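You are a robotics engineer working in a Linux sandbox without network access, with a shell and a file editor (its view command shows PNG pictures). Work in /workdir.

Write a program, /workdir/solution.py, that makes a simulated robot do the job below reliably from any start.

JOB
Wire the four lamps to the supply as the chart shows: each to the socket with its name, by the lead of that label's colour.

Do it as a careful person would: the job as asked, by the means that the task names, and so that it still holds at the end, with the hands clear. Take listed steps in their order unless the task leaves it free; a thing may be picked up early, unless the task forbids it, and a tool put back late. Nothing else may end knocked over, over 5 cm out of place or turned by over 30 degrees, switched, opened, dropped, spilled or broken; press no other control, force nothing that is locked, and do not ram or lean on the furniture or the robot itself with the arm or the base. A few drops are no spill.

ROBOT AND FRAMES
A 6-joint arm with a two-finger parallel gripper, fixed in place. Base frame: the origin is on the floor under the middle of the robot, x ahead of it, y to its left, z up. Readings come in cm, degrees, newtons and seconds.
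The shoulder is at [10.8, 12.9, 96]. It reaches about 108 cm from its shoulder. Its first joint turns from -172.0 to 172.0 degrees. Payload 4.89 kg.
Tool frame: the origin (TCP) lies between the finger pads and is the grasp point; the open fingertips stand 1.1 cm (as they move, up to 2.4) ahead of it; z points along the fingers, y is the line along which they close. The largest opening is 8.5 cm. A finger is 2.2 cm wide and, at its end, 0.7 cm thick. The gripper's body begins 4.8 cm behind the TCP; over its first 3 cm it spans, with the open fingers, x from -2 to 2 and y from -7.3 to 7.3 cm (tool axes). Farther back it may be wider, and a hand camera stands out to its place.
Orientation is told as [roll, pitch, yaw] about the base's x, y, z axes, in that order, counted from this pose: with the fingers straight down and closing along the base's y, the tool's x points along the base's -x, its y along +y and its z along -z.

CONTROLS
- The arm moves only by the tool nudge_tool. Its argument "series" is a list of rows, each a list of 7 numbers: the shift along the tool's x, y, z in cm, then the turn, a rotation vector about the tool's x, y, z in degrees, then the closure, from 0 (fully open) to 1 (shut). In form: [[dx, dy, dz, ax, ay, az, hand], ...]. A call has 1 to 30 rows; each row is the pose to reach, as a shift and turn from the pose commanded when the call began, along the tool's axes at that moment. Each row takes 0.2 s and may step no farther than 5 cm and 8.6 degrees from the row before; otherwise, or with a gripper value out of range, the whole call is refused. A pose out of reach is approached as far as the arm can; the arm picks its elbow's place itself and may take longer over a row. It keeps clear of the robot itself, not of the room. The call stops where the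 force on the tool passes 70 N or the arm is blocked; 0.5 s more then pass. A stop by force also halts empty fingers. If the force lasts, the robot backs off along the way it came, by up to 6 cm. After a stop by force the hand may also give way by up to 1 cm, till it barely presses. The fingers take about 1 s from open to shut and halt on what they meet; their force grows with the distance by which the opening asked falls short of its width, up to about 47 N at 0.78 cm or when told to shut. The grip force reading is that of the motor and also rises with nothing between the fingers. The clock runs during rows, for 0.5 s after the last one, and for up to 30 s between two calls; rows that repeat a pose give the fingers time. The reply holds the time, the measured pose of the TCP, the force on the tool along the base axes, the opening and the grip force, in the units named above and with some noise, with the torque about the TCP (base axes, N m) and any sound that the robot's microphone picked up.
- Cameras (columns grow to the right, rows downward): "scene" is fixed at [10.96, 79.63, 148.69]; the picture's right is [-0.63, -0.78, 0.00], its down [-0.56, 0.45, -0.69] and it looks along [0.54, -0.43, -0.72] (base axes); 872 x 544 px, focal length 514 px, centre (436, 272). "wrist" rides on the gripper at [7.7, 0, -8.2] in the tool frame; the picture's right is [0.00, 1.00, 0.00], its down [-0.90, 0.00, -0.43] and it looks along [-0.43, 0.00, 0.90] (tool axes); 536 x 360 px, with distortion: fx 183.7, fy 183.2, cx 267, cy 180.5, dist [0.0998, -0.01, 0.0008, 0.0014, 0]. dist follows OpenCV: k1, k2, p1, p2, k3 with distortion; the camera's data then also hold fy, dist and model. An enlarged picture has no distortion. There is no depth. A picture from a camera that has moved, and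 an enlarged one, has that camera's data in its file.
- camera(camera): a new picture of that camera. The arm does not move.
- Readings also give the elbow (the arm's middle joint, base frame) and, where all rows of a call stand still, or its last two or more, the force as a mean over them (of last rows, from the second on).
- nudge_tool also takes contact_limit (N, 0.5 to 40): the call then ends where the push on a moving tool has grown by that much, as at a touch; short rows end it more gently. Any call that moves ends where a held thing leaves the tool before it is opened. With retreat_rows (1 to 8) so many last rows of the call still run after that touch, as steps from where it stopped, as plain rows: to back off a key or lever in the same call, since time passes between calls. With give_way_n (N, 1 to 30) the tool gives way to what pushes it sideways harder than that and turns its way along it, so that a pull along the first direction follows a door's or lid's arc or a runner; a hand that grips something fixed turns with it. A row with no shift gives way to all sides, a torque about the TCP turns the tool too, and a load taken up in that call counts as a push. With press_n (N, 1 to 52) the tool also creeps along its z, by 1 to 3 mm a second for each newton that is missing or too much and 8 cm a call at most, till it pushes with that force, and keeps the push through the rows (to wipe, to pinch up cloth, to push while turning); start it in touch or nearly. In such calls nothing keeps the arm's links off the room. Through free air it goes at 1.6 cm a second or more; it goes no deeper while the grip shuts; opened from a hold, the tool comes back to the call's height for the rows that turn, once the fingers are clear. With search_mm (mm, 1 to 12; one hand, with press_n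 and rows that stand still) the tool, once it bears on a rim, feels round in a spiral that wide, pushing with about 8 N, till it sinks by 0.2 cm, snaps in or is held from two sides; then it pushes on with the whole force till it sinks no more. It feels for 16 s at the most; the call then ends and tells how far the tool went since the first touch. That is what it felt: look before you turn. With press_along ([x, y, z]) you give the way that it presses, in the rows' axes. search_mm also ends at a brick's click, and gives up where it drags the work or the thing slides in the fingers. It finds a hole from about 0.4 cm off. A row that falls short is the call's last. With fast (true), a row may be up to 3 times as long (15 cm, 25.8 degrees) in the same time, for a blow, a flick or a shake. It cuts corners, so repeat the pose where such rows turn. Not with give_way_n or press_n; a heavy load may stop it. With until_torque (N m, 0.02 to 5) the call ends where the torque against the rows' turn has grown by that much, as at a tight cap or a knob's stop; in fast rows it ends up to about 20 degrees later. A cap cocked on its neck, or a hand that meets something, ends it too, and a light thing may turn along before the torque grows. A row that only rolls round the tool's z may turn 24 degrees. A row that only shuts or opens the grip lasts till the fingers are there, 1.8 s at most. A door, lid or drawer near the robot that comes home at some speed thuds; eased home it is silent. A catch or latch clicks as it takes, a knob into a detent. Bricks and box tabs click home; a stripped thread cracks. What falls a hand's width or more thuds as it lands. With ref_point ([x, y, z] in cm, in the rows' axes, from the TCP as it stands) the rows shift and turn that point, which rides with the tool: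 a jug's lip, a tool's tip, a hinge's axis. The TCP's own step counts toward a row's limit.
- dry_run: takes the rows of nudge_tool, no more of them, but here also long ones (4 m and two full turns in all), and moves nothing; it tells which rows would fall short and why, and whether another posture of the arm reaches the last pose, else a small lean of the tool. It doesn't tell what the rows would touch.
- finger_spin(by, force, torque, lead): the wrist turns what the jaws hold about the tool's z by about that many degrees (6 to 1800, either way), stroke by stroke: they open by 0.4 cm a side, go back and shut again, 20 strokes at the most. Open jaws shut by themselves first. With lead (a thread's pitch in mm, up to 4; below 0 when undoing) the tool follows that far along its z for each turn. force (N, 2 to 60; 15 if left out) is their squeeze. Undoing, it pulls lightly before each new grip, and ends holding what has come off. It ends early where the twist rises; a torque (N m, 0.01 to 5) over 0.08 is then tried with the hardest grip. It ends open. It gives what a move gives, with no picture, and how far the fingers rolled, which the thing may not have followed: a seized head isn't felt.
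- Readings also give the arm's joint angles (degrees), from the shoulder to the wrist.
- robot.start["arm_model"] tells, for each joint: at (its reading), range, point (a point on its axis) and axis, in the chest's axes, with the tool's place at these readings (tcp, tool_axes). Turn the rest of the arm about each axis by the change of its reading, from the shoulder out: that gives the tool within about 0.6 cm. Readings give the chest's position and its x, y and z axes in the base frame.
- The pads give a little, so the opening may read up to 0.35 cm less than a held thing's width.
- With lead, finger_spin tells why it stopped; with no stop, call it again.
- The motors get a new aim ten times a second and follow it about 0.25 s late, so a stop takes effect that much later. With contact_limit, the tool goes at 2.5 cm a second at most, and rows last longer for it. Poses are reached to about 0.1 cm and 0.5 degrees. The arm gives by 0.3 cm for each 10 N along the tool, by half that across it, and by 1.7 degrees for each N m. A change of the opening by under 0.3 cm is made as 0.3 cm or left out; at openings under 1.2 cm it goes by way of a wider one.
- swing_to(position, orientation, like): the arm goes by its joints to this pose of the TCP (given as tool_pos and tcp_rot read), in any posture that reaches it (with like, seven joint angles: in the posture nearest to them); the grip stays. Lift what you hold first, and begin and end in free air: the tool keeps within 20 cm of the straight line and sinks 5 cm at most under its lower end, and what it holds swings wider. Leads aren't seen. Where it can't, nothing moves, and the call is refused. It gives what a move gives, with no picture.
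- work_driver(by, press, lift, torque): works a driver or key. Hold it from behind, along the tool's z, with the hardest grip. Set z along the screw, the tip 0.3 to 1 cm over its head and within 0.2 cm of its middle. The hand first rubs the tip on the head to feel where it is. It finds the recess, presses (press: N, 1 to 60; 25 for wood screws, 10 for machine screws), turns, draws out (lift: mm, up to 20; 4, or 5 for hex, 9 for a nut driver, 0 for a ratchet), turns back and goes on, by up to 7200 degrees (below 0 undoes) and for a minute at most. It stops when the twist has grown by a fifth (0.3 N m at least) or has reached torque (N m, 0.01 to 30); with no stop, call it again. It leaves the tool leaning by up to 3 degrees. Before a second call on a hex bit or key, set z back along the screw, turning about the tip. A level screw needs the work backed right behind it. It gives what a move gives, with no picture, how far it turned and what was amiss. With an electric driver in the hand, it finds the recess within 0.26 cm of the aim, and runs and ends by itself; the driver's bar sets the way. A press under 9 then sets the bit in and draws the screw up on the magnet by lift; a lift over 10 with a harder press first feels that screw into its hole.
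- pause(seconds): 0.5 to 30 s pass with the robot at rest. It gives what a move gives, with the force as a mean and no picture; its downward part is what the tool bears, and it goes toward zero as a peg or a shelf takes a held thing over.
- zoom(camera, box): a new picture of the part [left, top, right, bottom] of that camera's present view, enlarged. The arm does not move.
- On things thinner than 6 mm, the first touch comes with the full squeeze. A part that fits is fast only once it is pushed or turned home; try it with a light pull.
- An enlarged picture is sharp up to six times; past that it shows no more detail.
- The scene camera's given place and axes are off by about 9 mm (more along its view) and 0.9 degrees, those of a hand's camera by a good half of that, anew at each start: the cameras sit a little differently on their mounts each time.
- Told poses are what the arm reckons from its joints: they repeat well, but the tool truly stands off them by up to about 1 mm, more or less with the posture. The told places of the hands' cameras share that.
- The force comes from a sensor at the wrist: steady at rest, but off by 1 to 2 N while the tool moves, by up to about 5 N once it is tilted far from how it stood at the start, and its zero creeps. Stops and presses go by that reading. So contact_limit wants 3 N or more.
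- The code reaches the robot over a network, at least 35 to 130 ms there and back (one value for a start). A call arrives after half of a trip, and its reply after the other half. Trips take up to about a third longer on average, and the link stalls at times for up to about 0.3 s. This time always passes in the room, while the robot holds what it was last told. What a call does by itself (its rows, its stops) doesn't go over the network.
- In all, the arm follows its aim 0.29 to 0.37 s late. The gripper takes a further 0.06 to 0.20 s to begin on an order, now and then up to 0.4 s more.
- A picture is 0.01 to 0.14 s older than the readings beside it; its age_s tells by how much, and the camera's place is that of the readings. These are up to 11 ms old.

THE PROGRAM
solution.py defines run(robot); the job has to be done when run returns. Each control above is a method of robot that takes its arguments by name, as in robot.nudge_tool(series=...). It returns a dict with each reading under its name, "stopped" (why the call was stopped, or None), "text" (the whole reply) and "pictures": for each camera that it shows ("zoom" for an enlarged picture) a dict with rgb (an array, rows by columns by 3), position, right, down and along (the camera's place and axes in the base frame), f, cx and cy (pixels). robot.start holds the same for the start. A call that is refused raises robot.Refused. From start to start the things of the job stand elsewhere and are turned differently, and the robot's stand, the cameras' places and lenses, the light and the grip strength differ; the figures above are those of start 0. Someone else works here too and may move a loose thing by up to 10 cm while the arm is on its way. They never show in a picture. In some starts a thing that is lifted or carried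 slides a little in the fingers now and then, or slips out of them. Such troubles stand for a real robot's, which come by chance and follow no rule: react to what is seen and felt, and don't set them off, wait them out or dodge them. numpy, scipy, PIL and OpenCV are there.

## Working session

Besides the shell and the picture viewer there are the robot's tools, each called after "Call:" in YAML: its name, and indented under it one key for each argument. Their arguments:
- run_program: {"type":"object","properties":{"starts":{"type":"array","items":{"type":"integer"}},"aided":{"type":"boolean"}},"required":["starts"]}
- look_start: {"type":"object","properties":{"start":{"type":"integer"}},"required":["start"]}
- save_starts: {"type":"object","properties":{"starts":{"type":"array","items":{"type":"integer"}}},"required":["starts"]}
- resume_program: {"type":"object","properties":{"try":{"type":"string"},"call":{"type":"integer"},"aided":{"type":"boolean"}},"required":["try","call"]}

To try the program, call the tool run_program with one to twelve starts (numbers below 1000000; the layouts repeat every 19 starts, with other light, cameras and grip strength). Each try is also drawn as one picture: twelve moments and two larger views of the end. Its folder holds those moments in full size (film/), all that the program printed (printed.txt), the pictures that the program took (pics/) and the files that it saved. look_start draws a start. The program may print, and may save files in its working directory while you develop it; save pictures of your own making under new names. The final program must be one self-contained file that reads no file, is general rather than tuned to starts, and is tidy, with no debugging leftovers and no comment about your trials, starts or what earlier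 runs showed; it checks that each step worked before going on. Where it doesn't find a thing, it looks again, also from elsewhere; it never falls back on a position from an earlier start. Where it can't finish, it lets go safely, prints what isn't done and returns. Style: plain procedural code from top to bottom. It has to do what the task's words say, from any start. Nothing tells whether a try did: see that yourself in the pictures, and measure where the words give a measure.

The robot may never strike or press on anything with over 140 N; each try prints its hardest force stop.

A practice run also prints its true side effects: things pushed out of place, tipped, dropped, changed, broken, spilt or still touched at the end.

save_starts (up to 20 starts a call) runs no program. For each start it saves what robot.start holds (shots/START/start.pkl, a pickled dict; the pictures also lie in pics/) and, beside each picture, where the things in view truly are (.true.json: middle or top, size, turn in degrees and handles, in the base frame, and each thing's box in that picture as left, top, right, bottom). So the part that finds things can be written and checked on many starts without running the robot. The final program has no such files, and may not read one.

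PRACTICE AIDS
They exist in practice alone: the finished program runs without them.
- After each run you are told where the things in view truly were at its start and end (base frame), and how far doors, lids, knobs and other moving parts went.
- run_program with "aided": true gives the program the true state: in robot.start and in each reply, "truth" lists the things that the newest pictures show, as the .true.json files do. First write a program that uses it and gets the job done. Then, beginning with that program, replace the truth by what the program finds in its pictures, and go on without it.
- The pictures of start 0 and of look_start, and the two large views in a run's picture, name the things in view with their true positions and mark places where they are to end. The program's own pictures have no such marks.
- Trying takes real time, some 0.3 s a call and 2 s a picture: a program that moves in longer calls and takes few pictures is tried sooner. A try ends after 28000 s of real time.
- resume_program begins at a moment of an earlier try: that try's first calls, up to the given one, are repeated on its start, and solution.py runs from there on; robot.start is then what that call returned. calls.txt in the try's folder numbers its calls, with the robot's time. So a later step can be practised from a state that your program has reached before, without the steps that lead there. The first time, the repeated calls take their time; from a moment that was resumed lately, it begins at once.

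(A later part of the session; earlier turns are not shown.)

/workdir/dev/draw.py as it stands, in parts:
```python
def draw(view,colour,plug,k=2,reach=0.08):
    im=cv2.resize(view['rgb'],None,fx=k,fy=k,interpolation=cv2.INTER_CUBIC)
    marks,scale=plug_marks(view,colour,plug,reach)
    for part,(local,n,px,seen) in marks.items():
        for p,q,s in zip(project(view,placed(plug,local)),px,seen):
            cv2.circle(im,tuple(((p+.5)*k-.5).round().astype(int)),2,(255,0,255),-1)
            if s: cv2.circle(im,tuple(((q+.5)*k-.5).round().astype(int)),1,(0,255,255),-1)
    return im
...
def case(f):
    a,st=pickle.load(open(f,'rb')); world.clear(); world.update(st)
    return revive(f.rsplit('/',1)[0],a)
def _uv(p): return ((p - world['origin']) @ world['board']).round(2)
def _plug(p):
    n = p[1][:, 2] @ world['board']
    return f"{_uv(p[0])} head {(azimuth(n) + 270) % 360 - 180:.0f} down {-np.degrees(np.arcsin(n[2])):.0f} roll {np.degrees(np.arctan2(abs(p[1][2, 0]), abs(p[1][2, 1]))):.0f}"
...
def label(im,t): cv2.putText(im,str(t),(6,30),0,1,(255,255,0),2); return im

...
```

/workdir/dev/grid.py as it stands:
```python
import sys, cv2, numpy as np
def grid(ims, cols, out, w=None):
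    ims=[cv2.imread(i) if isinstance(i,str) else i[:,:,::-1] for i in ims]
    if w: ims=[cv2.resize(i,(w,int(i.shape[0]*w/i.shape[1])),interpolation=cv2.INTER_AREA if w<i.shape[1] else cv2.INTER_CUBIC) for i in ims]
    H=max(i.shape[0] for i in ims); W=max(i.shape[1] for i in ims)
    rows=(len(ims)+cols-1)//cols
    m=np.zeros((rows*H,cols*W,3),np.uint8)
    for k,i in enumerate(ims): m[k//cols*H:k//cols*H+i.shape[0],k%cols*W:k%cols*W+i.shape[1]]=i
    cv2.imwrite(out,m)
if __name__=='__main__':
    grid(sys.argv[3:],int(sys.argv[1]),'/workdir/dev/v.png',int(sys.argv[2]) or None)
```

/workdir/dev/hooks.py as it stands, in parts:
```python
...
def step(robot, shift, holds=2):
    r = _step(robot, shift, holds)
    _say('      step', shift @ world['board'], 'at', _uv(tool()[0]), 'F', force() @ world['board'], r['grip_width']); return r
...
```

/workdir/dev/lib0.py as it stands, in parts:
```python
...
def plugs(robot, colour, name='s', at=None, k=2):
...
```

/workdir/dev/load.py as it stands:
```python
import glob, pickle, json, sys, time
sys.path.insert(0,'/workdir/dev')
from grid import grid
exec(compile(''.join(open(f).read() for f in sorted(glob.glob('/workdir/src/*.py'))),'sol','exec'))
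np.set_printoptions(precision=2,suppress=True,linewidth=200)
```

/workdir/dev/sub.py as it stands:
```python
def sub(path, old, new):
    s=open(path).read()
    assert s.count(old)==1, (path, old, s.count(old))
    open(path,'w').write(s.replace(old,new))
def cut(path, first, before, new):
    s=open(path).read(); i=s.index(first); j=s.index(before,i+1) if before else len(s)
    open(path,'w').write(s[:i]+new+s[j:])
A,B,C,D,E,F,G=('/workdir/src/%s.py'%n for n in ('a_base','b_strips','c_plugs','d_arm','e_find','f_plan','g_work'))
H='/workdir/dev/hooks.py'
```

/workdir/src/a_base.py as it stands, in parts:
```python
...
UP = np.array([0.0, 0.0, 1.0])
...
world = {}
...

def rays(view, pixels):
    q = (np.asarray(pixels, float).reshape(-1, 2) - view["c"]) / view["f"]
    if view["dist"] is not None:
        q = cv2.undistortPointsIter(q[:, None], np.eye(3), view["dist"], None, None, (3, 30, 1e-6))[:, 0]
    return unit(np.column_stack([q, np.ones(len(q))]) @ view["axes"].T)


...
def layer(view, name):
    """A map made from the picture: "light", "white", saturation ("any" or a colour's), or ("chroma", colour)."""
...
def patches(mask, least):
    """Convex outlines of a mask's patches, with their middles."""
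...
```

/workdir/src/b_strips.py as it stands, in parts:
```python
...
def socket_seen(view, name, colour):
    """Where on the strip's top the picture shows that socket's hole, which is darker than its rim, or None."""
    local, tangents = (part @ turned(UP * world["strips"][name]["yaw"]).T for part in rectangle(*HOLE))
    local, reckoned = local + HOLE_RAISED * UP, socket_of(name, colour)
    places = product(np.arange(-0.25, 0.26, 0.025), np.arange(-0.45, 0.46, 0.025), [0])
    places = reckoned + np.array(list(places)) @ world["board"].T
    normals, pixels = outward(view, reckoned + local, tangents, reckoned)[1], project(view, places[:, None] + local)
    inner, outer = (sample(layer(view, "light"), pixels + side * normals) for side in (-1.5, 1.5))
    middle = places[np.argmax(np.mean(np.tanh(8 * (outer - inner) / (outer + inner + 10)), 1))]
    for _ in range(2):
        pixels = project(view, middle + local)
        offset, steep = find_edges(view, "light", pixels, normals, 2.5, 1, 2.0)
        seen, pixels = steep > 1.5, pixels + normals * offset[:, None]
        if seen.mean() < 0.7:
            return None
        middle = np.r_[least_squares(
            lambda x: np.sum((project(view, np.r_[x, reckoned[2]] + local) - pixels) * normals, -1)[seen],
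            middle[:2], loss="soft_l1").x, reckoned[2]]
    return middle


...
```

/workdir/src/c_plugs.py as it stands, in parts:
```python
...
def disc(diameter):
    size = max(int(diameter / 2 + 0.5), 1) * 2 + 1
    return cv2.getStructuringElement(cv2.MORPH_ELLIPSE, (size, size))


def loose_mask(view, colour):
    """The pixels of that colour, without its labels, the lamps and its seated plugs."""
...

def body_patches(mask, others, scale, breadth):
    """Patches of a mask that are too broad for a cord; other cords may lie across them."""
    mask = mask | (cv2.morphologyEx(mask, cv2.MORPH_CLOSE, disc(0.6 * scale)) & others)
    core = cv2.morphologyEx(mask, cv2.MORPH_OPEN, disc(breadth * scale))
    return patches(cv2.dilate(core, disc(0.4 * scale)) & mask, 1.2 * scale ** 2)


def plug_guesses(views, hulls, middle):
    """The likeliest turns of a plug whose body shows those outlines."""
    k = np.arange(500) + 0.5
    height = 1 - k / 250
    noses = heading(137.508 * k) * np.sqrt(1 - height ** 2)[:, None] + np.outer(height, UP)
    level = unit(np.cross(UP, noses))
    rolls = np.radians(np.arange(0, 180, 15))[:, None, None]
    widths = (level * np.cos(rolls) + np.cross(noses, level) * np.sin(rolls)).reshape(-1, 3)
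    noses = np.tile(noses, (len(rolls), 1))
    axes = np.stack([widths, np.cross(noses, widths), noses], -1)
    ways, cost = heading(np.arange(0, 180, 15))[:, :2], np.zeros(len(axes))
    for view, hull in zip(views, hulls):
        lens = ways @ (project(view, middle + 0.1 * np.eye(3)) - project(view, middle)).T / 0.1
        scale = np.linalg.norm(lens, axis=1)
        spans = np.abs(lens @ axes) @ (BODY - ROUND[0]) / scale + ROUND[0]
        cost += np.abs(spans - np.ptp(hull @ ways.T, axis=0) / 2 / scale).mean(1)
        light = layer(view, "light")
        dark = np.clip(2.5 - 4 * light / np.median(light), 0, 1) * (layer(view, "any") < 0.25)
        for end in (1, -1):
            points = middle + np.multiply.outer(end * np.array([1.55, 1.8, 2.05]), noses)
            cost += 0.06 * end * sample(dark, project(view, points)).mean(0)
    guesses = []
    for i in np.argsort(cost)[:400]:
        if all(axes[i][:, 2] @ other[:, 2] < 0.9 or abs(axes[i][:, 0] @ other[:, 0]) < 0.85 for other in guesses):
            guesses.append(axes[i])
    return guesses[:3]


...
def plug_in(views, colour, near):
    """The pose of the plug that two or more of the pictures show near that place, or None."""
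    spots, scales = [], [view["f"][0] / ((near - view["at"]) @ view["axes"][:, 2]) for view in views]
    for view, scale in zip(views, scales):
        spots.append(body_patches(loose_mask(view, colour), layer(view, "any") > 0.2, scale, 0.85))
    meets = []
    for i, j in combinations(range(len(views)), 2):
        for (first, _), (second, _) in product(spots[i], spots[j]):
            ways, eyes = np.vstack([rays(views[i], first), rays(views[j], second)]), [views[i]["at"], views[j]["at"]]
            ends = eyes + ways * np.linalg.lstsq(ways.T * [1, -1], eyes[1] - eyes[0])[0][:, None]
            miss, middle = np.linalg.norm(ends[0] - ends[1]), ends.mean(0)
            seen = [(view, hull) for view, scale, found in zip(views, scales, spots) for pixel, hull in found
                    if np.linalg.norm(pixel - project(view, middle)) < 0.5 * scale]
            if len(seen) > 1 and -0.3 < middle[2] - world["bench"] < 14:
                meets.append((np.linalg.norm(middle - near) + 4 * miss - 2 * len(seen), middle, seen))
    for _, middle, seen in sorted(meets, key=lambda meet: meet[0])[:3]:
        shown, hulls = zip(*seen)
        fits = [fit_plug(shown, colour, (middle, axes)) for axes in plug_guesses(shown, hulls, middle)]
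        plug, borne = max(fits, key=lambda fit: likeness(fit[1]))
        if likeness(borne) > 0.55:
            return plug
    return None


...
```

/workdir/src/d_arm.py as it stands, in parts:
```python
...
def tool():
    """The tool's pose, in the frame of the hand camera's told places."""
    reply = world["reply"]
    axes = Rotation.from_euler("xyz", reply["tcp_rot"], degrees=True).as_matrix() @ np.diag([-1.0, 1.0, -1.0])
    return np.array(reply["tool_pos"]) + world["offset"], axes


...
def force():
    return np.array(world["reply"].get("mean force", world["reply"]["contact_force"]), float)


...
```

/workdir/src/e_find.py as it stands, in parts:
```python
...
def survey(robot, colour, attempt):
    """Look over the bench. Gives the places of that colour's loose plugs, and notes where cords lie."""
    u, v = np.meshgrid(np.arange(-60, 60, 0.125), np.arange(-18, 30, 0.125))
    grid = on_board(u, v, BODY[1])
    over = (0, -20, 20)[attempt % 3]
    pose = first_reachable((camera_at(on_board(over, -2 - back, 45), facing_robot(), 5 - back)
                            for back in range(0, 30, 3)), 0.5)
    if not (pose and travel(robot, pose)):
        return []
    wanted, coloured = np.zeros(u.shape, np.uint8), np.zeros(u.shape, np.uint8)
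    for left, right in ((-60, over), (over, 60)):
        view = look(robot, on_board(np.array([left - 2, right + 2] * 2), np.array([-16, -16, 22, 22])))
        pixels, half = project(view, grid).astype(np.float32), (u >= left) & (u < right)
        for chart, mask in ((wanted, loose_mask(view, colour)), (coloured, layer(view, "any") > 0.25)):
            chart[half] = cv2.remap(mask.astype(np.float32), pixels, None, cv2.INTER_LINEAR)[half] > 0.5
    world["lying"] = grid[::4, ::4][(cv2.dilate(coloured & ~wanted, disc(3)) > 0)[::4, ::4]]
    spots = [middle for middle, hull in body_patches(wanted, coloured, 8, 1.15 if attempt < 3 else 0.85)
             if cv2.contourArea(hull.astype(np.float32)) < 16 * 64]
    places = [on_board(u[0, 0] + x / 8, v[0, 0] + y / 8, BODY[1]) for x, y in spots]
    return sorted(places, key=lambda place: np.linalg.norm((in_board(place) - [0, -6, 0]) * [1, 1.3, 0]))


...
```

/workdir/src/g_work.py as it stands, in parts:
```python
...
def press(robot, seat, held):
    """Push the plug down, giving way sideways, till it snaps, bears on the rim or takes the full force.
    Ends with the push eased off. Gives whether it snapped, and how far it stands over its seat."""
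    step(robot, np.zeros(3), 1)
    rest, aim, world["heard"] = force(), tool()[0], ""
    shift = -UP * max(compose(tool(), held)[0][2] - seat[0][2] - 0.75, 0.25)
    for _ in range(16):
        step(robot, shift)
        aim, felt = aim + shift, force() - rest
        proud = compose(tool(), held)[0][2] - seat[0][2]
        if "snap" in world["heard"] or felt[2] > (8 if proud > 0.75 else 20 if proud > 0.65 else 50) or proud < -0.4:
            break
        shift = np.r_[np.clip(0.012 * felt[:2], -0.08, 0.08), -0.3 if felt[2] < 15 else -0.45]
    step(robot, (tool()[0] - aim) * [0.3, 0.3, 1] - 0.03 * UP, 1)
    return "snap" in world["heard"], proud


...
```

Call:
resume_program:
  try: "023_start5"
  call: 187
  aided: true

```text
start 5: the program ran to its end; ended at 338 s after 17 calls; force stops 0; side effects: none; picture: runs/024_start5/film.png
truly, at the start (base frame, cm): blue test lead middle [44.8, 73.7, 74.4]; blue plug middle [32.0, 73.7, 74.7], turned -80.0 degrees; blue plug middle [32.8, 69.0, 74.7], turned -80.0 degrees; red test lead middle [49.9, 73.1, 74.3]; red plug middle [38.9, 66.7, 74.8], turned -48.0 degrees; red plug middle [42.0, 62.9, 74.7], turned -53.0 degrees; green test lead middle [83.4, 39.7, 74.5]; green plug middle [71.6, 34.3, 74.7], turned -53.0 degrees; green plug middle [74.3, 30.9, 74.8], turned -59.0 degrees; yellow test lead middle [82.6, 34.3, 74.5]; yellow plug middle [78.9, 22.3, 74.7], turned -6.0 degrees; yellow plug middle [83.7, 21.2, 74.7], turned -6.0 degrees
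truly, at the end (base frame, cm): blue test lead middle [44.3, 67.7, 75.9]; blue plug middle [32.2, 73.4, 74.7], turned -108.0 degrees; blue plug middle [32.6, 68.7, 74.7], turned -111.0 degrees; red test lead middle [56.1, 60.7, 81.3]; red plug middle [47.8, 53.4, 79.5], turned -45.0 degrees; red plug middle [65.7, 53.0, 78.8], turned -45.0 degrees; green test lead middle [69.4, 46.1, 78.6]; green plug middle [60.1, 58.7, 78.7], turned -46.0 degrees; yellow test lead middle [72.8, 41.6, 77.1]; wiring chart middle [87.0, 71.5, 87.3], turned -51.0 degrees
[   1  326.9] [([47.8, 53.4, 79.7], 1, [77.3, 82.0])]
[   2  328.3]       step [ 0.   0.  -0.3] at [-8.94 -1.68  7.24] F [ 0.54 -1.49 11.59] 1.8
[   3  328.3] [([47.7, 53.4, 79.5], 1, [77.2, 81.8])]
[   4  329.7]       step [ 0.   0.  -0.3] at [-8.96 -1.68  7.25] F [ 0.38 -3.1  16.16] 1.8
[   5  329.7] [([47.7, 53.4, 79.5], 1, [77.2, 81.8])]
[   6  331.1]       step [ 0.   0.  -0.3] at [-8.98 -1.68  7.19] F [ 0.24 -4.62 21.92] 1.8
[   7  331.1] [([47.7, 53.4, 79.5], 0, [77.2, 81.8])]
[   8  332.5]       step [ 0.   0.  -0.3] at [-8.96 -1.71  7.18] F [ 0.09 -6.   27.79] 1.8
[   9  332.5] [([47.7, 53.4, 79.5], 0, [77.2, 81.8])]
[  10  333.9]       step [ 0.   0.  -0.3] at [-8.96 -1.73  7.17] F [-0.08 -6.99 33.82] 1.8
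[  11  333.9] [([47.7, 53.4, 79.5], 0, [77.2, 81.8])]
[  12  335.3]       step [ 0.   0.  -0.3] at [-8.97 -1.67  7.15] F [-0.14 -8.05 39.81] 1.8
[  13  335.3] [([47.7, 53.4, 79.5], 0, [77.2, 81.8])]
[  14  336.5]       step [0.  0.  2.1] at [-8.93 -1.63  7.25] F [-0.    1.13 -0.2 ] 1.8
[  15  336.5] [([47.8, 53.4, 79.5], 2, [77.2, 81.8])]
[  17  337.7] [([47.8, 53.4, 79.5], 2, [77.2, 81.8])]
```

```bash
cd /workdir && python3 - <<'EOF'
exec(open('/workdir/dev/sub.py').read())
sub(G,'''    step(robot, (tool()[0] - aim) * [0.3, 0.3, 1] - 0.03 * UP, 1)
''','''    for _ in range(2):
        if "snap" in world["heard"] and force()[2] - rest[2] < 40:
            step(robot, -0.3 * UP)
            aim = aim - 0.3 * UP
    step(robot, (tool()[0] - aim) * [0.3, 0.3, 1] - 0.03 * UP, 1)
''')
sub(G,'''    Ends with the push eased off. Gives''','''    After a snap push it to the bottom; then ease off. Gives''')
cut(C,'def body_patches(','def plug_guesses(','''def broad_parts(mask, others, scale, breadth):
    """The parts of a mask that are too broad for a cord; other cords may lie across them."""
    mask = mask | (cv2.morphologyEx(mask, cv2.MORPH_CLOSE, disc(0.6 * scale)) & others)
    core = cv2.morphologyEx(mask, cv2.MORPH_OPEN, disc(breadth * scale))
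    return cv2.dilate(core, disc(0.4 * scale)) & mask


def body_patches(view, colour, scale):
    """Patches that may be a plug's body, and the halves of those that are large enough for two plugs."""
    mask = broad_parts(loose_mask(view, colour), layer(view, "any") > 0.2, scale, 0.85)
    found, (y, x) = patches(mask, 1.2 * scale ** 2), np.indices(mask.shape)
    for middle, hull in list(found):
        patch = mask & cv2.fillConvexPoly(np.zeros_like(mask), hull.astype(np.int32), 1)
        if patch.sum() > 7 * scale ** 2:
            longest = np.linalg.eigh(np.cov(x[patch > 0], y[patch > 0]))[1][:, 1]
            along = (x - middle[0]) * longest[0] + (y - middle[1]) * longest[1]
            found += patches(patch & (np.abs(along) > 1.5), 2 * scale ** 2)
    return found


''')
sub(C,'''    spots, scales = [], [view["f"][0] / ((near - view["at"]) @ view["axes"][:, 2]) for view in views]
    for view, scale in zip(views, scales):
        spots.append(body_patches(loose_mask(view, colour), layer(view, "any") > 0.2, scale, 0.85))
    meets = []
''','''    scales = [scale_at(view, near) for view in views]
    spots, meets = [body_patches(view, colour, scale) for view, scale in zip(views, scales)], []
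''')
sub(C,'''    for _, middle, seen in sorted(meets, key=lambda meet: meet[0])[:3]:
        shown, hulls = zip(*seen)
''','''    tested = []
    for _, middle, seen in sorted(meets, key=lambda meet: meet[0]):
        if len(tested) > 4 or any(np.linalg.norm(middle - other) < 0.3 for other in tested):
            continue
        tested.append(middle)
        shown, hulls = zip(*seen)
''')
sub(A,'''def rays(view, pixels):''','''def scale_at(view, point):
    """Pixels to the centimetre."""
    return view["f"][0] / ((point - view["at"]) @ view["axes"][:, 2])


def rays(view, pixels):''')
sub(E,'''    spots = [middle for middle, hull in body_patches(wanted, coloured, 8, 1.15 if attempt < 3 else 0.85)
             if cv2.contourArea(hull.astype(np.float32)) < 16 * 64]
''','''    bodies = patches(broad_parts(wanted, coloured, 8, 1.15 if attempt < 3 else 0.85), 1.2 * 64)
    spots = [middle for middle, hull in bodies if cv2.contourArea(hull.astype(np.float32)) < 24 * 64]
''')
EOF
cat > dev/t.py <<'EOF'
exec(open('/workdir/dev/load.py').read()); exec(open('dev/draw.py').read())
ims=[]
for f in sys.argv[1:]:
    views,colour,near=case(f); t=time.time()
    p=plug_in(views,colour,near); t=time.time()-t
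    T=[t for t in world['reply']['truth'] if t['name']==colour+' plug']
    print(f[5:],'near',_uv(near),p and _plug(p),p and min((np.linalg.norm(t['centre']-p[0]) for t in T),default=-1),[len(body_patches(v,colour,scale_at(v,near))) for v in views],f'{t:.1f}s')
    ims+=[label(draw(v,colour,p,1) if p else v['rgb'].copy(),f[-16:-12]) for v in views]
grid(ims[:18],6,'dev/v.png',320)
EOF
python3 dev/t.py runs/023_start10/d03{25,31,37,46,55}_plug_in.pkl runs/023_start5/d0{583,592,601}_plug_in.pkl
```

```text
023_start10/d0325_plug_in.pkl near [-28.03  10.63   0.7 ] [-34.44   9.41   0.8 ] head -81 down 3 roll 7 0.258996198710901 [3, 3, 3] 4.0s
023_start10/d0331_plug_in.pkl near [-30.87  10.57   0.7 ] [-34.45   9.45   0.7 ] head -77 down -2 roll 8 0.20033771520489457 [3, 3, 3] 5.3s
023_start10/d0337_plug_in.pkl near [-34.14  10.65   0.7 ] None None [3, 3, 4] 6.5s
023_start10/d0346_plug_in.pkl near [-34.04  10.57   0.7 ] [-34.48   9.45   0.63] head -78 down -2 roll 7 0.20620192783106003 [3, 3, 3] 5.5s
023_start10/d0355_plug_in.pkl near [-28.29  10.75   0.7 ] [-33.58  11.49   0.83] head -106 down 2 roll 3 0.3584291574432585 [3, 3, 3] 1.6s
023_start5/d0583_plug_in.pkl near [-19.13   7.54   0.7 ] None None [1, 1, 1] 1.4s
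023_start5/d0592_plug_in.pkl near [-18.58   7.45   0.7 ] None None [1, 1, 1] 1.4s
023_start5/d0601_plug_in.pkl near [-21.7   -5.82   0.7 ] None None [0, 0, 0] 0.3s
```

View /workdir/dev/v.png

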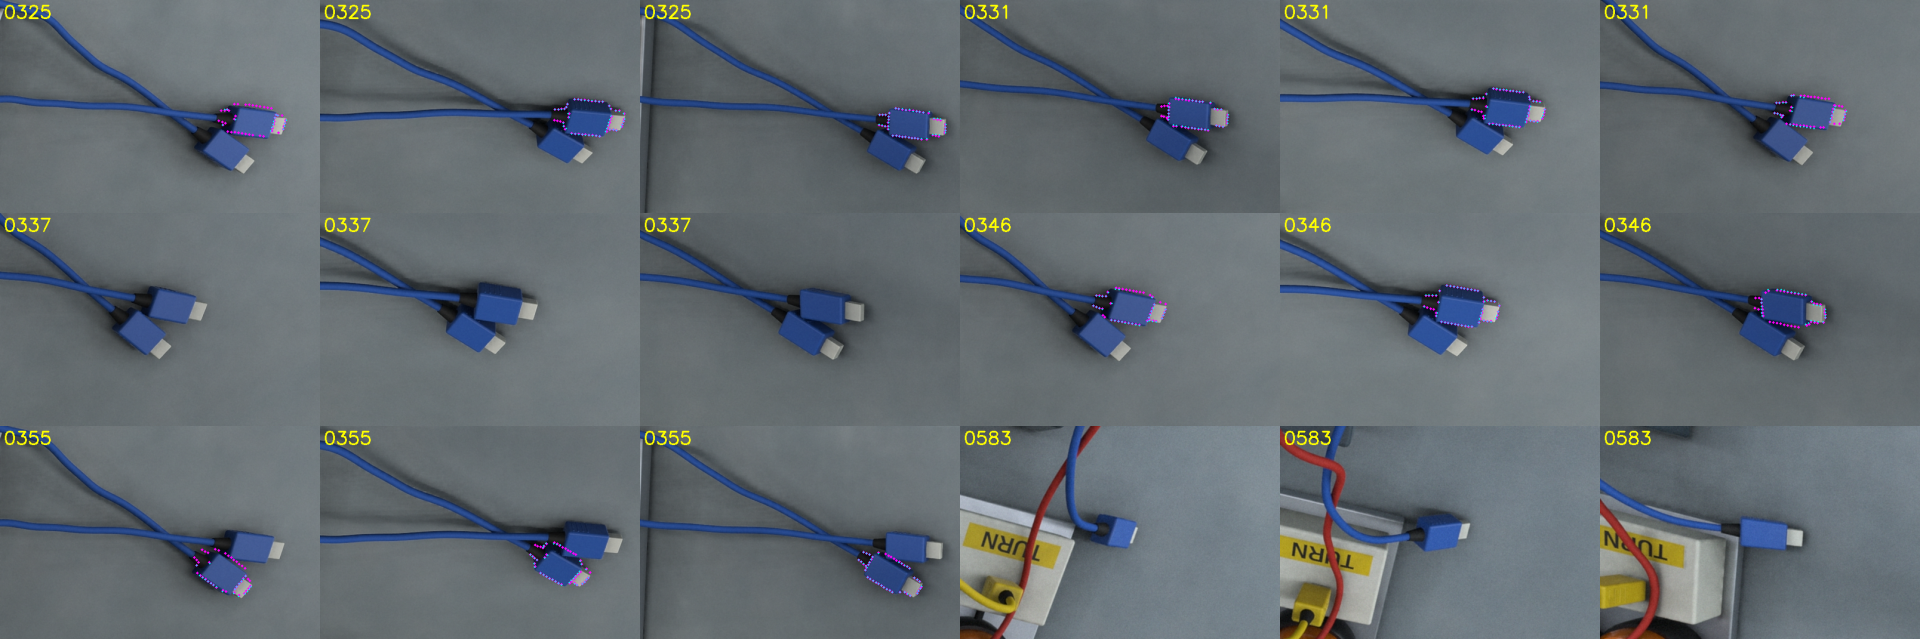

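```bash
cd /workdir && wc -l src/*.py && cat src/a_base.py src/b_strips.py
```

```text
  217 src/a_base.py
  162 src/b_strips.py
  289 src/c_plugs.py
  239 src/d_arm.py
   98 src/e_find.py
  126 src/f_plan.py
  332 src/g_work.py
 1463 total
"""Wire four lamps to the supply, each by the lead of its label's colour.

Units are cm, degrees and newtons. A plug's axes are its width, its thickness
and the way its nose points; its place is the middle of its coloured body.
"""
from itertools import combinations, permutations, product

import cv2
import numpy as np
from scipy.ndimage import gaussian_filter1d, map_coordinates
from scipy.optimize import least_squares
from scipy.spatial import cKDTree
from scipy.spatial.transform import Rotation, Slerp

UP = np.array([0.0, 0.0, 1.0])
HUES = {"red": (2, 13), "yellow": (51, 13), "green": (136, 24), "blue": (-138, 22)}

# The two socket strips: socket pitch, label size, label-to-socket distance, height over the bench,
# and their solid parts, told from the middle of the label row (half length, front, back, height).
STRIPS = {
    "supply": {"pitch": 6.0, "label": (5.2, 1.5), "reach": 3.2, "height": 4.2,
               "parts": [(12.35, -1.25, 5.75, 4.2), (14.5, 1.0, 3.5, 0.5)]},
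    "lamp": {"pitch": 8.0, "label": (6.0, 1.5), "reach": 2.8, "height": 3.4,
             "parts": [(15.75, -1.3, 4.45, 3.4), (16.5, -2.25, 14.25, 0.45), (15.3, 5.4, 12.1, 5.3)]},
}
LAMP_BEHIND, HOLE, HOLE_RAISED = 5.95, (1.2, 0.7), 0.04

# The plug: half sizes of body and nose, the sleeve's length and two radii, and the cord's length.
BODY = np.array([0.9, 0.7, 1.3])
NOSE = np.array([0.55, 0.3, 0.5])
SLEEVE = np.array([1.0, 0.45, 0.3])
ROUND = np.array([0.16, 0.06])
PLUG_TIP = UP * (BODY[2] + 2 * NOSE[2])
CORD, CORD_RADIUS = 42.0, 0.2
CORNERS = np.array(list(product((-1, 1), repeat=3)), float)

# The hand: jaw stroke, fingertip ahead of the TCP, half a finger's width, camera place and axes.
STROKE, TIP, PAD = 8.5, 2.43, 1.1
EYE = np.array([7.7, 0.0, -8.2])
EYE_AXES = np.array([[0.0, -0.9022, -0.4313], [1.0, 0.0, 0.0], [0.0, -0.4313, 0.9022]])

# The arm: its two long links, TCP to wrist, the wrist's two offsets, and the usable span of the two links.
UPPER_ARM, FOREARM, HAND_LENGTH, WRIST_DROP, WRIST_SIDE, SPAN = 41.9, 39.2, 24.2, 10.0, 13.4, 80.3

# How far the fingers slant from square to the plug toward its nose when it is taken to be plugged in, best first.
SLANTS = (60, 65, 54, 48, 42)

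# Offsets along and across the camera's view at which the plug is offered to its socket, one after the other.
SEARCH = [(0, 0), (0, 0), (0.08, 0), (-0.08, 0), (0, 0.06), (0, -0.06), (0.16, 0), (-0.16, 0)]

# What is known about this start; filled in as the robot looks and moves.
world = {}


# ---------------------------------------------------------------- geometry

def unit(v):
    v = np.asarray(v, float)
    return v / (np.linalg.norm(v, axis=-1, keepdims=True) + 1e-12)


def heading(degrees):
    a = np.radians(degrees)
    return np.stack([np.cos(a), np.sin(a), 0 * a], -1)


def azimuth(v):
    return np.degrees(np.arctan2(v[..., 1], v[..., 0]))


def turned(vector):
    return Rotation.from_rotvec(vector, degrees=True).as_matrix()


def angle_between(a, b):
    return np.degrees(np.arccos(np.clip(np.sum(unit(a) * unit(b), -1), -1, 1)))


def compose(outer, inner):
    return outer[0] + outer[1] @ inner[0], outer[1] @ inner[1]


def inverse(pose):
    return -pose[1].T @ pose[0], pose[1].T


def shifted(pose, shift):
    return pose[0] + shift, pose[1]


def placed(pose, local):
    return pose[0] + local @ pose[1].T


def turn_between(a, b):
    return np.degrees(np.arccos(np.clip((np.sum(a * b, (-2, -1)) - 1) / 2, -1, 1)))


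def tool_axes(head, slant):
    """Camera toward the azimuth head; the fingers swing that way from straight down by slant."""
    h, a = heading(head), np.radians(slant)
    z = h * np.sin(a) - UP * np.cos(a)
    x = h * np.cos(a) + UP * np.sin(a)
    return np.column_stack([x, np.cross(z, x), z])


# ---------------------------------------------------------------- pictures

def view_of(picture):
    """A picture with its camera as told: place, axes as columns, lens."""
    axes = np.column_stack([picture["right"], picture["down"], picture["along"]])
    left, _, right = np.linalg.svd(axes)
    dist = picture.get("dist")
    return {"rgb": np.ascontiguousarray(picture["rgb"]), "at": np.array(picture["position"], float),
            "axes": left @ right, "f": np.array([picture["f"], picture.get("fy", picture["f"])]),
            "c": np.array([picture["cx"], picture["cy"]]),
            "dist": None if dist is None else np.array(dist, float), "maps": {}}


def remounted(view, mount):
    """The view with its camera shifted and turned on its mount."""
    return {**view, "at": view["at"] + view["axes"] @ mount[:3], "axes": view["axes"] @ turned(mount[3:])}


def project(view, points):
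    q = (np.asarray(points, float) - view["at"]) @ view["axes"]
    depth = np.maximum(q[..., 2], 1e-3)
    x, y = q[..., 0] / depth, q[..., 1] / depth
    if view["dist"] is not None:
        k1, k2, p1, p2, k3 = view["dist"]
        r2 = np.minimum(x * x + y * y, 4.0)
        g = 1 + r2 * (k1 + r2 * (k2 + r2 * k3))
        x, y = (x * g + 2 * p1 * x * y + p2 * (r2 + 2 * x * x),
                y * g + p1 * (r2 + 2 * y * y) + 2 * p2 * x * y)
    return np.stack([x, y], -1) * view["f"] + view["c"]


def scale_at(view, point):
    """Pixels to the centimetre."""
    return view["f"][0] / ((point - view["at"]) @ view["axes"][:, 2])


def rays(view, pixels):
    q = (np.asarray(pixels, float).reshape(-1, 2) - view["c"]) / view["f"]
    if view["dist"] is not None:
        q = cv2.undistortPointsIter(q[:, None], np.eye(3), view["dist"], None, None, (3, 30, 1e-6))[:, 0]
    return unit(np.column_stack([q, np.ones(len(q))]) @ view["axes"].T)


def on_level(view, pixels, z):
    d = rays(view, pixels)
    return view["at"] + d * ((z - view["at"][2]) / np.minimum(d[:, 2], -1e-3))[:, None]


def in_picture(view, pixels, margin=0):
    size = np.array(view["rgb"].shape[1::-1])
    return np.all((pixels >= margin) & (pixels <= size - 1 - margin), -1)


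def sample(image, pixels):
    return map_coordinates(image, [pixels[..., 1], pixels[..., 0]], order=1, mode="nearest")


def layer(view, name):
    """A map made from the picture: "light", "white", saturation ("any" or a colour's), or ("chroma", colour)."""
    maps = view["maps"]
    if not maps:
        f = cv2.GaussianBlur(view["rgb"].astype(np.float32), (0, 0), 0.7)
        few = f[::4, ::4].reshape(-1, 3)
        grey = few[(np.ptp(few, axis=1) < 0.2 * few.max(1)) & (few.max(1) > 60)]
        if len(grey) > 200:
            cast = grey.mean(0)
            f = f * (cast.mean() / cast)
        a, b = f[..., 0] - (f[..., 1] + f[..., 2]) / 2, (f[..., 1] - f[..., 2]) * 0.866
        hue, maps["light"], maps["white"] = np.degrees(np.arctan2(b, a)), f.max(-1), f.min(-1)
        maps["any"] = np.hypot(a, b) / (maps["light"] + 15)
        for colour, (middle, spread) in HUES.items():
            off = np.abs((hue - middle + 180) % 360 - 180)
            maps[colour] = maps["any"] * np.clip((spread - off) / 4 + 0.5, 0, 1)
            maps["chroma", colour] = np.hypot(a, b) * np.clip((2 * spread + 10 - off) / (spread + 10), 0, 1)
    return maps[name]


def find_edges(view, name, pixels, normals, reach, sign, run=3.0):
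    """How far along its normal from each pixel the map steps up (sign 1), down (-1) or either way (0),
    and how steeply."""
    across = np.arange(-reach - 2, reach + 2.01, 0.5)
    sideways = normals[:, None, None, ::-1] * [-1, 1] * np.linspace(-run, run, 7)[:, None, None]
    grid = pixels[:, None, None] + sideways + normals[:, None, None] * across[:, None]
    slope = 2 * gaussian_filter1d(sample(layer(view, name), grid).mean(1), 1.6, axis=1, order=1, mode="nearest")
    slope = slope * sign if sign else np.abs(slope)
    peak = np.zeros(slope.shape, bool)
    peak[:, 3:-3] = (slope[:, 3:-3] >= slope[:, 2:-4]) & (slope[:, 3:-3] >= slope[:, 4:-2])
    k = np.clip(np.argmax(slope * peak * np.exp(-0.7 * (across / reach) ** 2), 1), 1, len(across) - 2)
    each = np.arange(len(pixels))
    before, at, after = slope[each, k - 1], slope[each, k], slope[each, k + 1]
    offset = across[k] + np.clip(0.25 * (before - after) / np.minimum(before - 2 * at + after, -1e-9), -0.5, 0.5)
    return offset, np.where(peak[each, k] & in_picture(view, pixels, 3), np.maximum(at, 0), 0)


def outward(view, points, tangents, middle):
    """The pixels of points on an outline, and the outline's normals there, away from the middle."""
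    pixels = project(view, points)
    normals = unit(project(view, points + 0.01 * tangents) - pixels)[:, ::-1] * [-1, 1]
    return pixels, normals * np.sign(np.sum(normals * (pixels - project(view, middle)), -1))[:, None]


def patches(mask, least):
    """Convex outlines of a mask's patches, with their middles."""
    found = []
    for contour in cv2.findContours(mask.astype(np.uint8), cv2.RETR_EXTERNAL, cv2.CHAIN_APPROX_NONE)[0]:
        hull = cv2.convexHull(contour)
        m = cv2.moments(hull)
        if m["m00"] >= least:
            found.append((np.array([m["m10"], m["m01"]]) / m["m00"], hull[:, 0].astype(float)))
    return found


# ---------------------------------------------------------------- the socket strips

def label_rows(view):
    """Evenly spaced rows of the four label colours, laid on a level 100 cm under the camera."""
    spots = {}
    for colour in HUES:
        strength = layer(view, colour)
        middles = []
        for threshold in (0.12, 0.2, 0.32):
            mask = cv2.morphologyEx((strength > threshold).astype(np.uint8), cv2.MORPH_CLOSE, np.ones((3, 3)))
            middles += [middle for middle, _ in patches(mask, 12)]
        if not middles:
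            return []
        spots[colour] = on_level(view, np.array(middles), view["at"][2] - 100)[:, :2]
    rows = []
    for order in permutations(HUES):
        first, last = spots[order[0]][:, None], spots[order[3]][None]
        pitch = np.linalg.norm(last - first, axis=-1) / 3
        miss = sum(np.linalg.norm((first + (last - first) * k / 3)[:, :, None] - spots[order[k]], axis=-1).min(-1)
                   for k in (1, 2)) / (pitch + 1e-6)
        for i, j in np.argwhere((miss < 0.22) & (pitch > 3) & (pitch < 40)):
            rows.append({"order": order, "middle": (first[i, 0] + last[0, j]) / 2, "pitch": pitch[i, j],
                         "along": unit(last[0, j] - first[i, 0]), "miss": miss[i, j]})
    return rows


def find_strips(view):
    """Rough places of the supply and the lamp strip from one picture, or None."""
    best, least = None, 0.6
    wide, narrow = STRIPS["lamp"]["pitch"], STRIPS["supply"]["pitch"]
    for lamp, supply in permutations(label_rows(view), 2):
        along = lamp["along"]
        gap = (lamp["middle"] - supply["middle"]) * wide / lamp["pitch"]
        ratio = supply["pitch"] / lamp["pitch"] * wide / narrow
        skew = np.linalg.norm(supply["along"] - along)
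        if abs(ratio - 1.02) > 0.09 or skew > 0.15 or abs(gap @ along) > 8:
            continue
        cost = lamp["miss"] + supply["miss"] + 3 * abs(ratio - 1.02) + skew
        if 8 < gap @ [-along[1], along[0]] < 22 and cost < least:
            best, least = {"lamp": lamp, "supply": supply}, cost
    if best is None:
        return None
    drop = 100 * wide / best["lamp"]["pitch"] + STRIPS["lamp"]["height"]
    strips = {}
    for name, row in best.items():
        down = drop - STRIPS[name]["height"]
        middle = view["at"][:2] + (row["middle"] - view["at"][:2]) * down / 100
        strips[name] = {"order": row["order"], "middle": np.r_[middle, view["at"][2] - down],
                        "yaw": float(azimuth(row["along"]))}
    return strips


def strip_point(strip, along, across, up=0.0):
    """A point told from the middle of a strip's label row."""
    return (strip["middle"] + np.multiply.outer(along, heading(strip["yaw"]))
            + np.multiply.outer(across, heading(strip["yaw"] + 90)) + np.multiply.outer(up, UP))


def place_in_row(name, strip, colour):
    return (strip["order"].index(colour) - 1.5) * STRIPS[name]["pitch"]


def label_corners(name, strip, colour):
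    length, width = STRIPS[name]["label"]
    return strip_point(strip, place_in_row(name, strip, colour) + np.array([-1, 1, 1, -1]) * length / 2,
                       np.array([-1, -1, 1, 1]) * width / 2)


def socket_of(name, colour):
    strip = world["strips"][name]
    return strip_point(strip, place_in_row(name, strip, colour), STRIPS[name]["reach"])


def rectangle(length, width):
    """Points round a level rectangle, told from its middle, and the outline's direction at each."""
    points, tangents = [], []
    for side in (-1, 1):
        points += [[k * length, side * width / 2, 0] for k in np.linspace(-0.42, 0.42, 8)]
        points += [[side * length / 2, k * width, 0] for k in np.linspace(-0.25, 0.25, 4)]
        tangents += [[1, 0, 0]] * 8 + [[0, 1, 0]] * 4
    return np.array(points), np.array(tangents, float)


def socket_seen(view, name, colour):
    """Where on the strip's top the picture shows that socket's hole, which is darker than its rim, or None."""
    local, tangents = (part @ turned(UP * world["strips"][name]["yaw"]).T for part in rectangle(*HOLE))
    local, reckoned = local + HOLE_RAISED * UP, socket_of(name, colour)
    places = product(np.arange(-0.25, 0.26, 0.025), np.arange(-0.45, 0.46, 0.025), [0])
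    places = reckoned + np.array(list(places)) @ world["board"].T
    normals, pixels = outward(view, reckoned + local, tangents, reckoned)[1], project(view, places[:, None] + local)
    inner, outer = (sample(layer(view, "light"), pixels + side * normals) for side in (-1.5, 1.5))
    middle = places[np.argmax(np.mean(np.tanh(8 * (outer - inner) / (outer + inner + 10)), 1))]
    for _ in range(2):
        pixels = project(view, middle + local)
        offset, steep = find_edges(view, "light", pixels, normals, 2.5, 1, 2.0)
        seen, pixels = steep > 1.5, pixels + normals * offset[:, None]
        if seen.mean() < 0.7:
            return None
        middle = np.r_[least_squares(
            lambda x: np.sum((project(view, np.r_[x, reckoned[2]] + local) - pixels) * normals, -1)[seen],
            middle[:2], loss="soft_l1").x, reckoned[2]]
    return middle


def label_marks(view, name, colour, reach):
    """Where the picture shows that label's edges, within reach (cm) of where they are expected."""
    strip = world["strips"][name]
    local, tangents = rectangle(*STRIPS[name]["label"])
    local[:, 0] += place_in_row(name, strip, colour)
    points = strip_point(strip, *local.T)
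    pixels, normals = outward(view, points, tangents @ turned(UP * strip["yaw"]).T, points.mean(0))
    scale = view["f"][0] / np.linalg.norm(points.mean(0) - view["at"])
    offset, steep = find_edges(view, ("chroma", colour), pixels, normals, max(reach * scale, 1.5), -1, 0.2 * scale)
    seen = (steep > 3) & (steep > 0.5 * np.percentile(steep, 80))
    return local[seen], normals[seen], (pixels + normals * offset[:, None])[seen]


def label_middle(view, name, colour):
    """The pixel at the middle of that label, if the picture shows it whole near where it is expected."""
    corners = project(view, label_corners(name, world["strips"][name], colour))
    if not in_picture(view, corners).all():
        return None
    area, length = cv2.contourArea(corners.astype(np.float32)), np.linalg.norm(corners[0] - corners[2])
    mask = cv2.morphologyEx((layer(view, colour) > 0.2).astype(np.uint8), cv2.MORPH_CLOSE, np.ones((3, 3)))
    near = [middle for middle, hull in patches(mask, 0.75 * area)
            if cv2.contourArea(hull.astype(np.float32)) < 1.4 * area
            and np.linalg.norm(middle - corners.mean(0)) < 0.55 * length]
    return min(near, key=lambda m: np.linalg.norm(m - corners.mean(0))) if near else None


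def calibrate(views):
    """Fit the hand camera's mount and both strips to the labels in several pictures; gives the miss in pixels."""
    strips = world["strips"]

    def adopt(x):
        world["mount"] = x[:6]
        for strip, part in zip(strips.values(), x[6:].reshape(-1, 4)):
            strip["middle"], strip["yaw"] = part[:3], part[3]
        return [remounted(view, x[:6]) for view in views]

    def misses(x, marks):
        mounted = adopt(x)
        parts = [np.sum((project(mounted[k], strip_point(strips[name], *local.T)) - pixels) * normals, -1)
                 for k, name, local, normals, pixels in marks]
        return np.concatenate(parts + [0.3 * x[:6]])

    x = np.concatenate([world["mount"]] + [np.r_[strip["middle"], strip["yaw"]] for strip in strips.values()])
    for reach in (None, None, 0.25, 0.12, 0.1):
        marks = []
        for (k, view), name, colour in product(enumerate(adopt(x)), strips, HUES):
            if reach:
                marks.append((k, name, *label_marks(view, name, colour, reach)))
            elif (middle := label_middle(view, name, colour)) is not None:
                local = [[place_in_row(name, strips[name], colour), 0, 0]] * 2
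                marks.append((k, name, np.array(local), np.eye(2), np.array([middle] * 2)))
        if len(marks) < 3 * len(views):
            return np.inf
        fit = least_squares(misses, x, args=(marks,), loss="cauchy", f_scale=0.4 if reach else 2.0, max_nfev=25)
        x = fit.x
    adopt(x)
    return np.median(np.abs(fit.fun)) if len(fit.fun) > 60 * len(views) else np.inf
```

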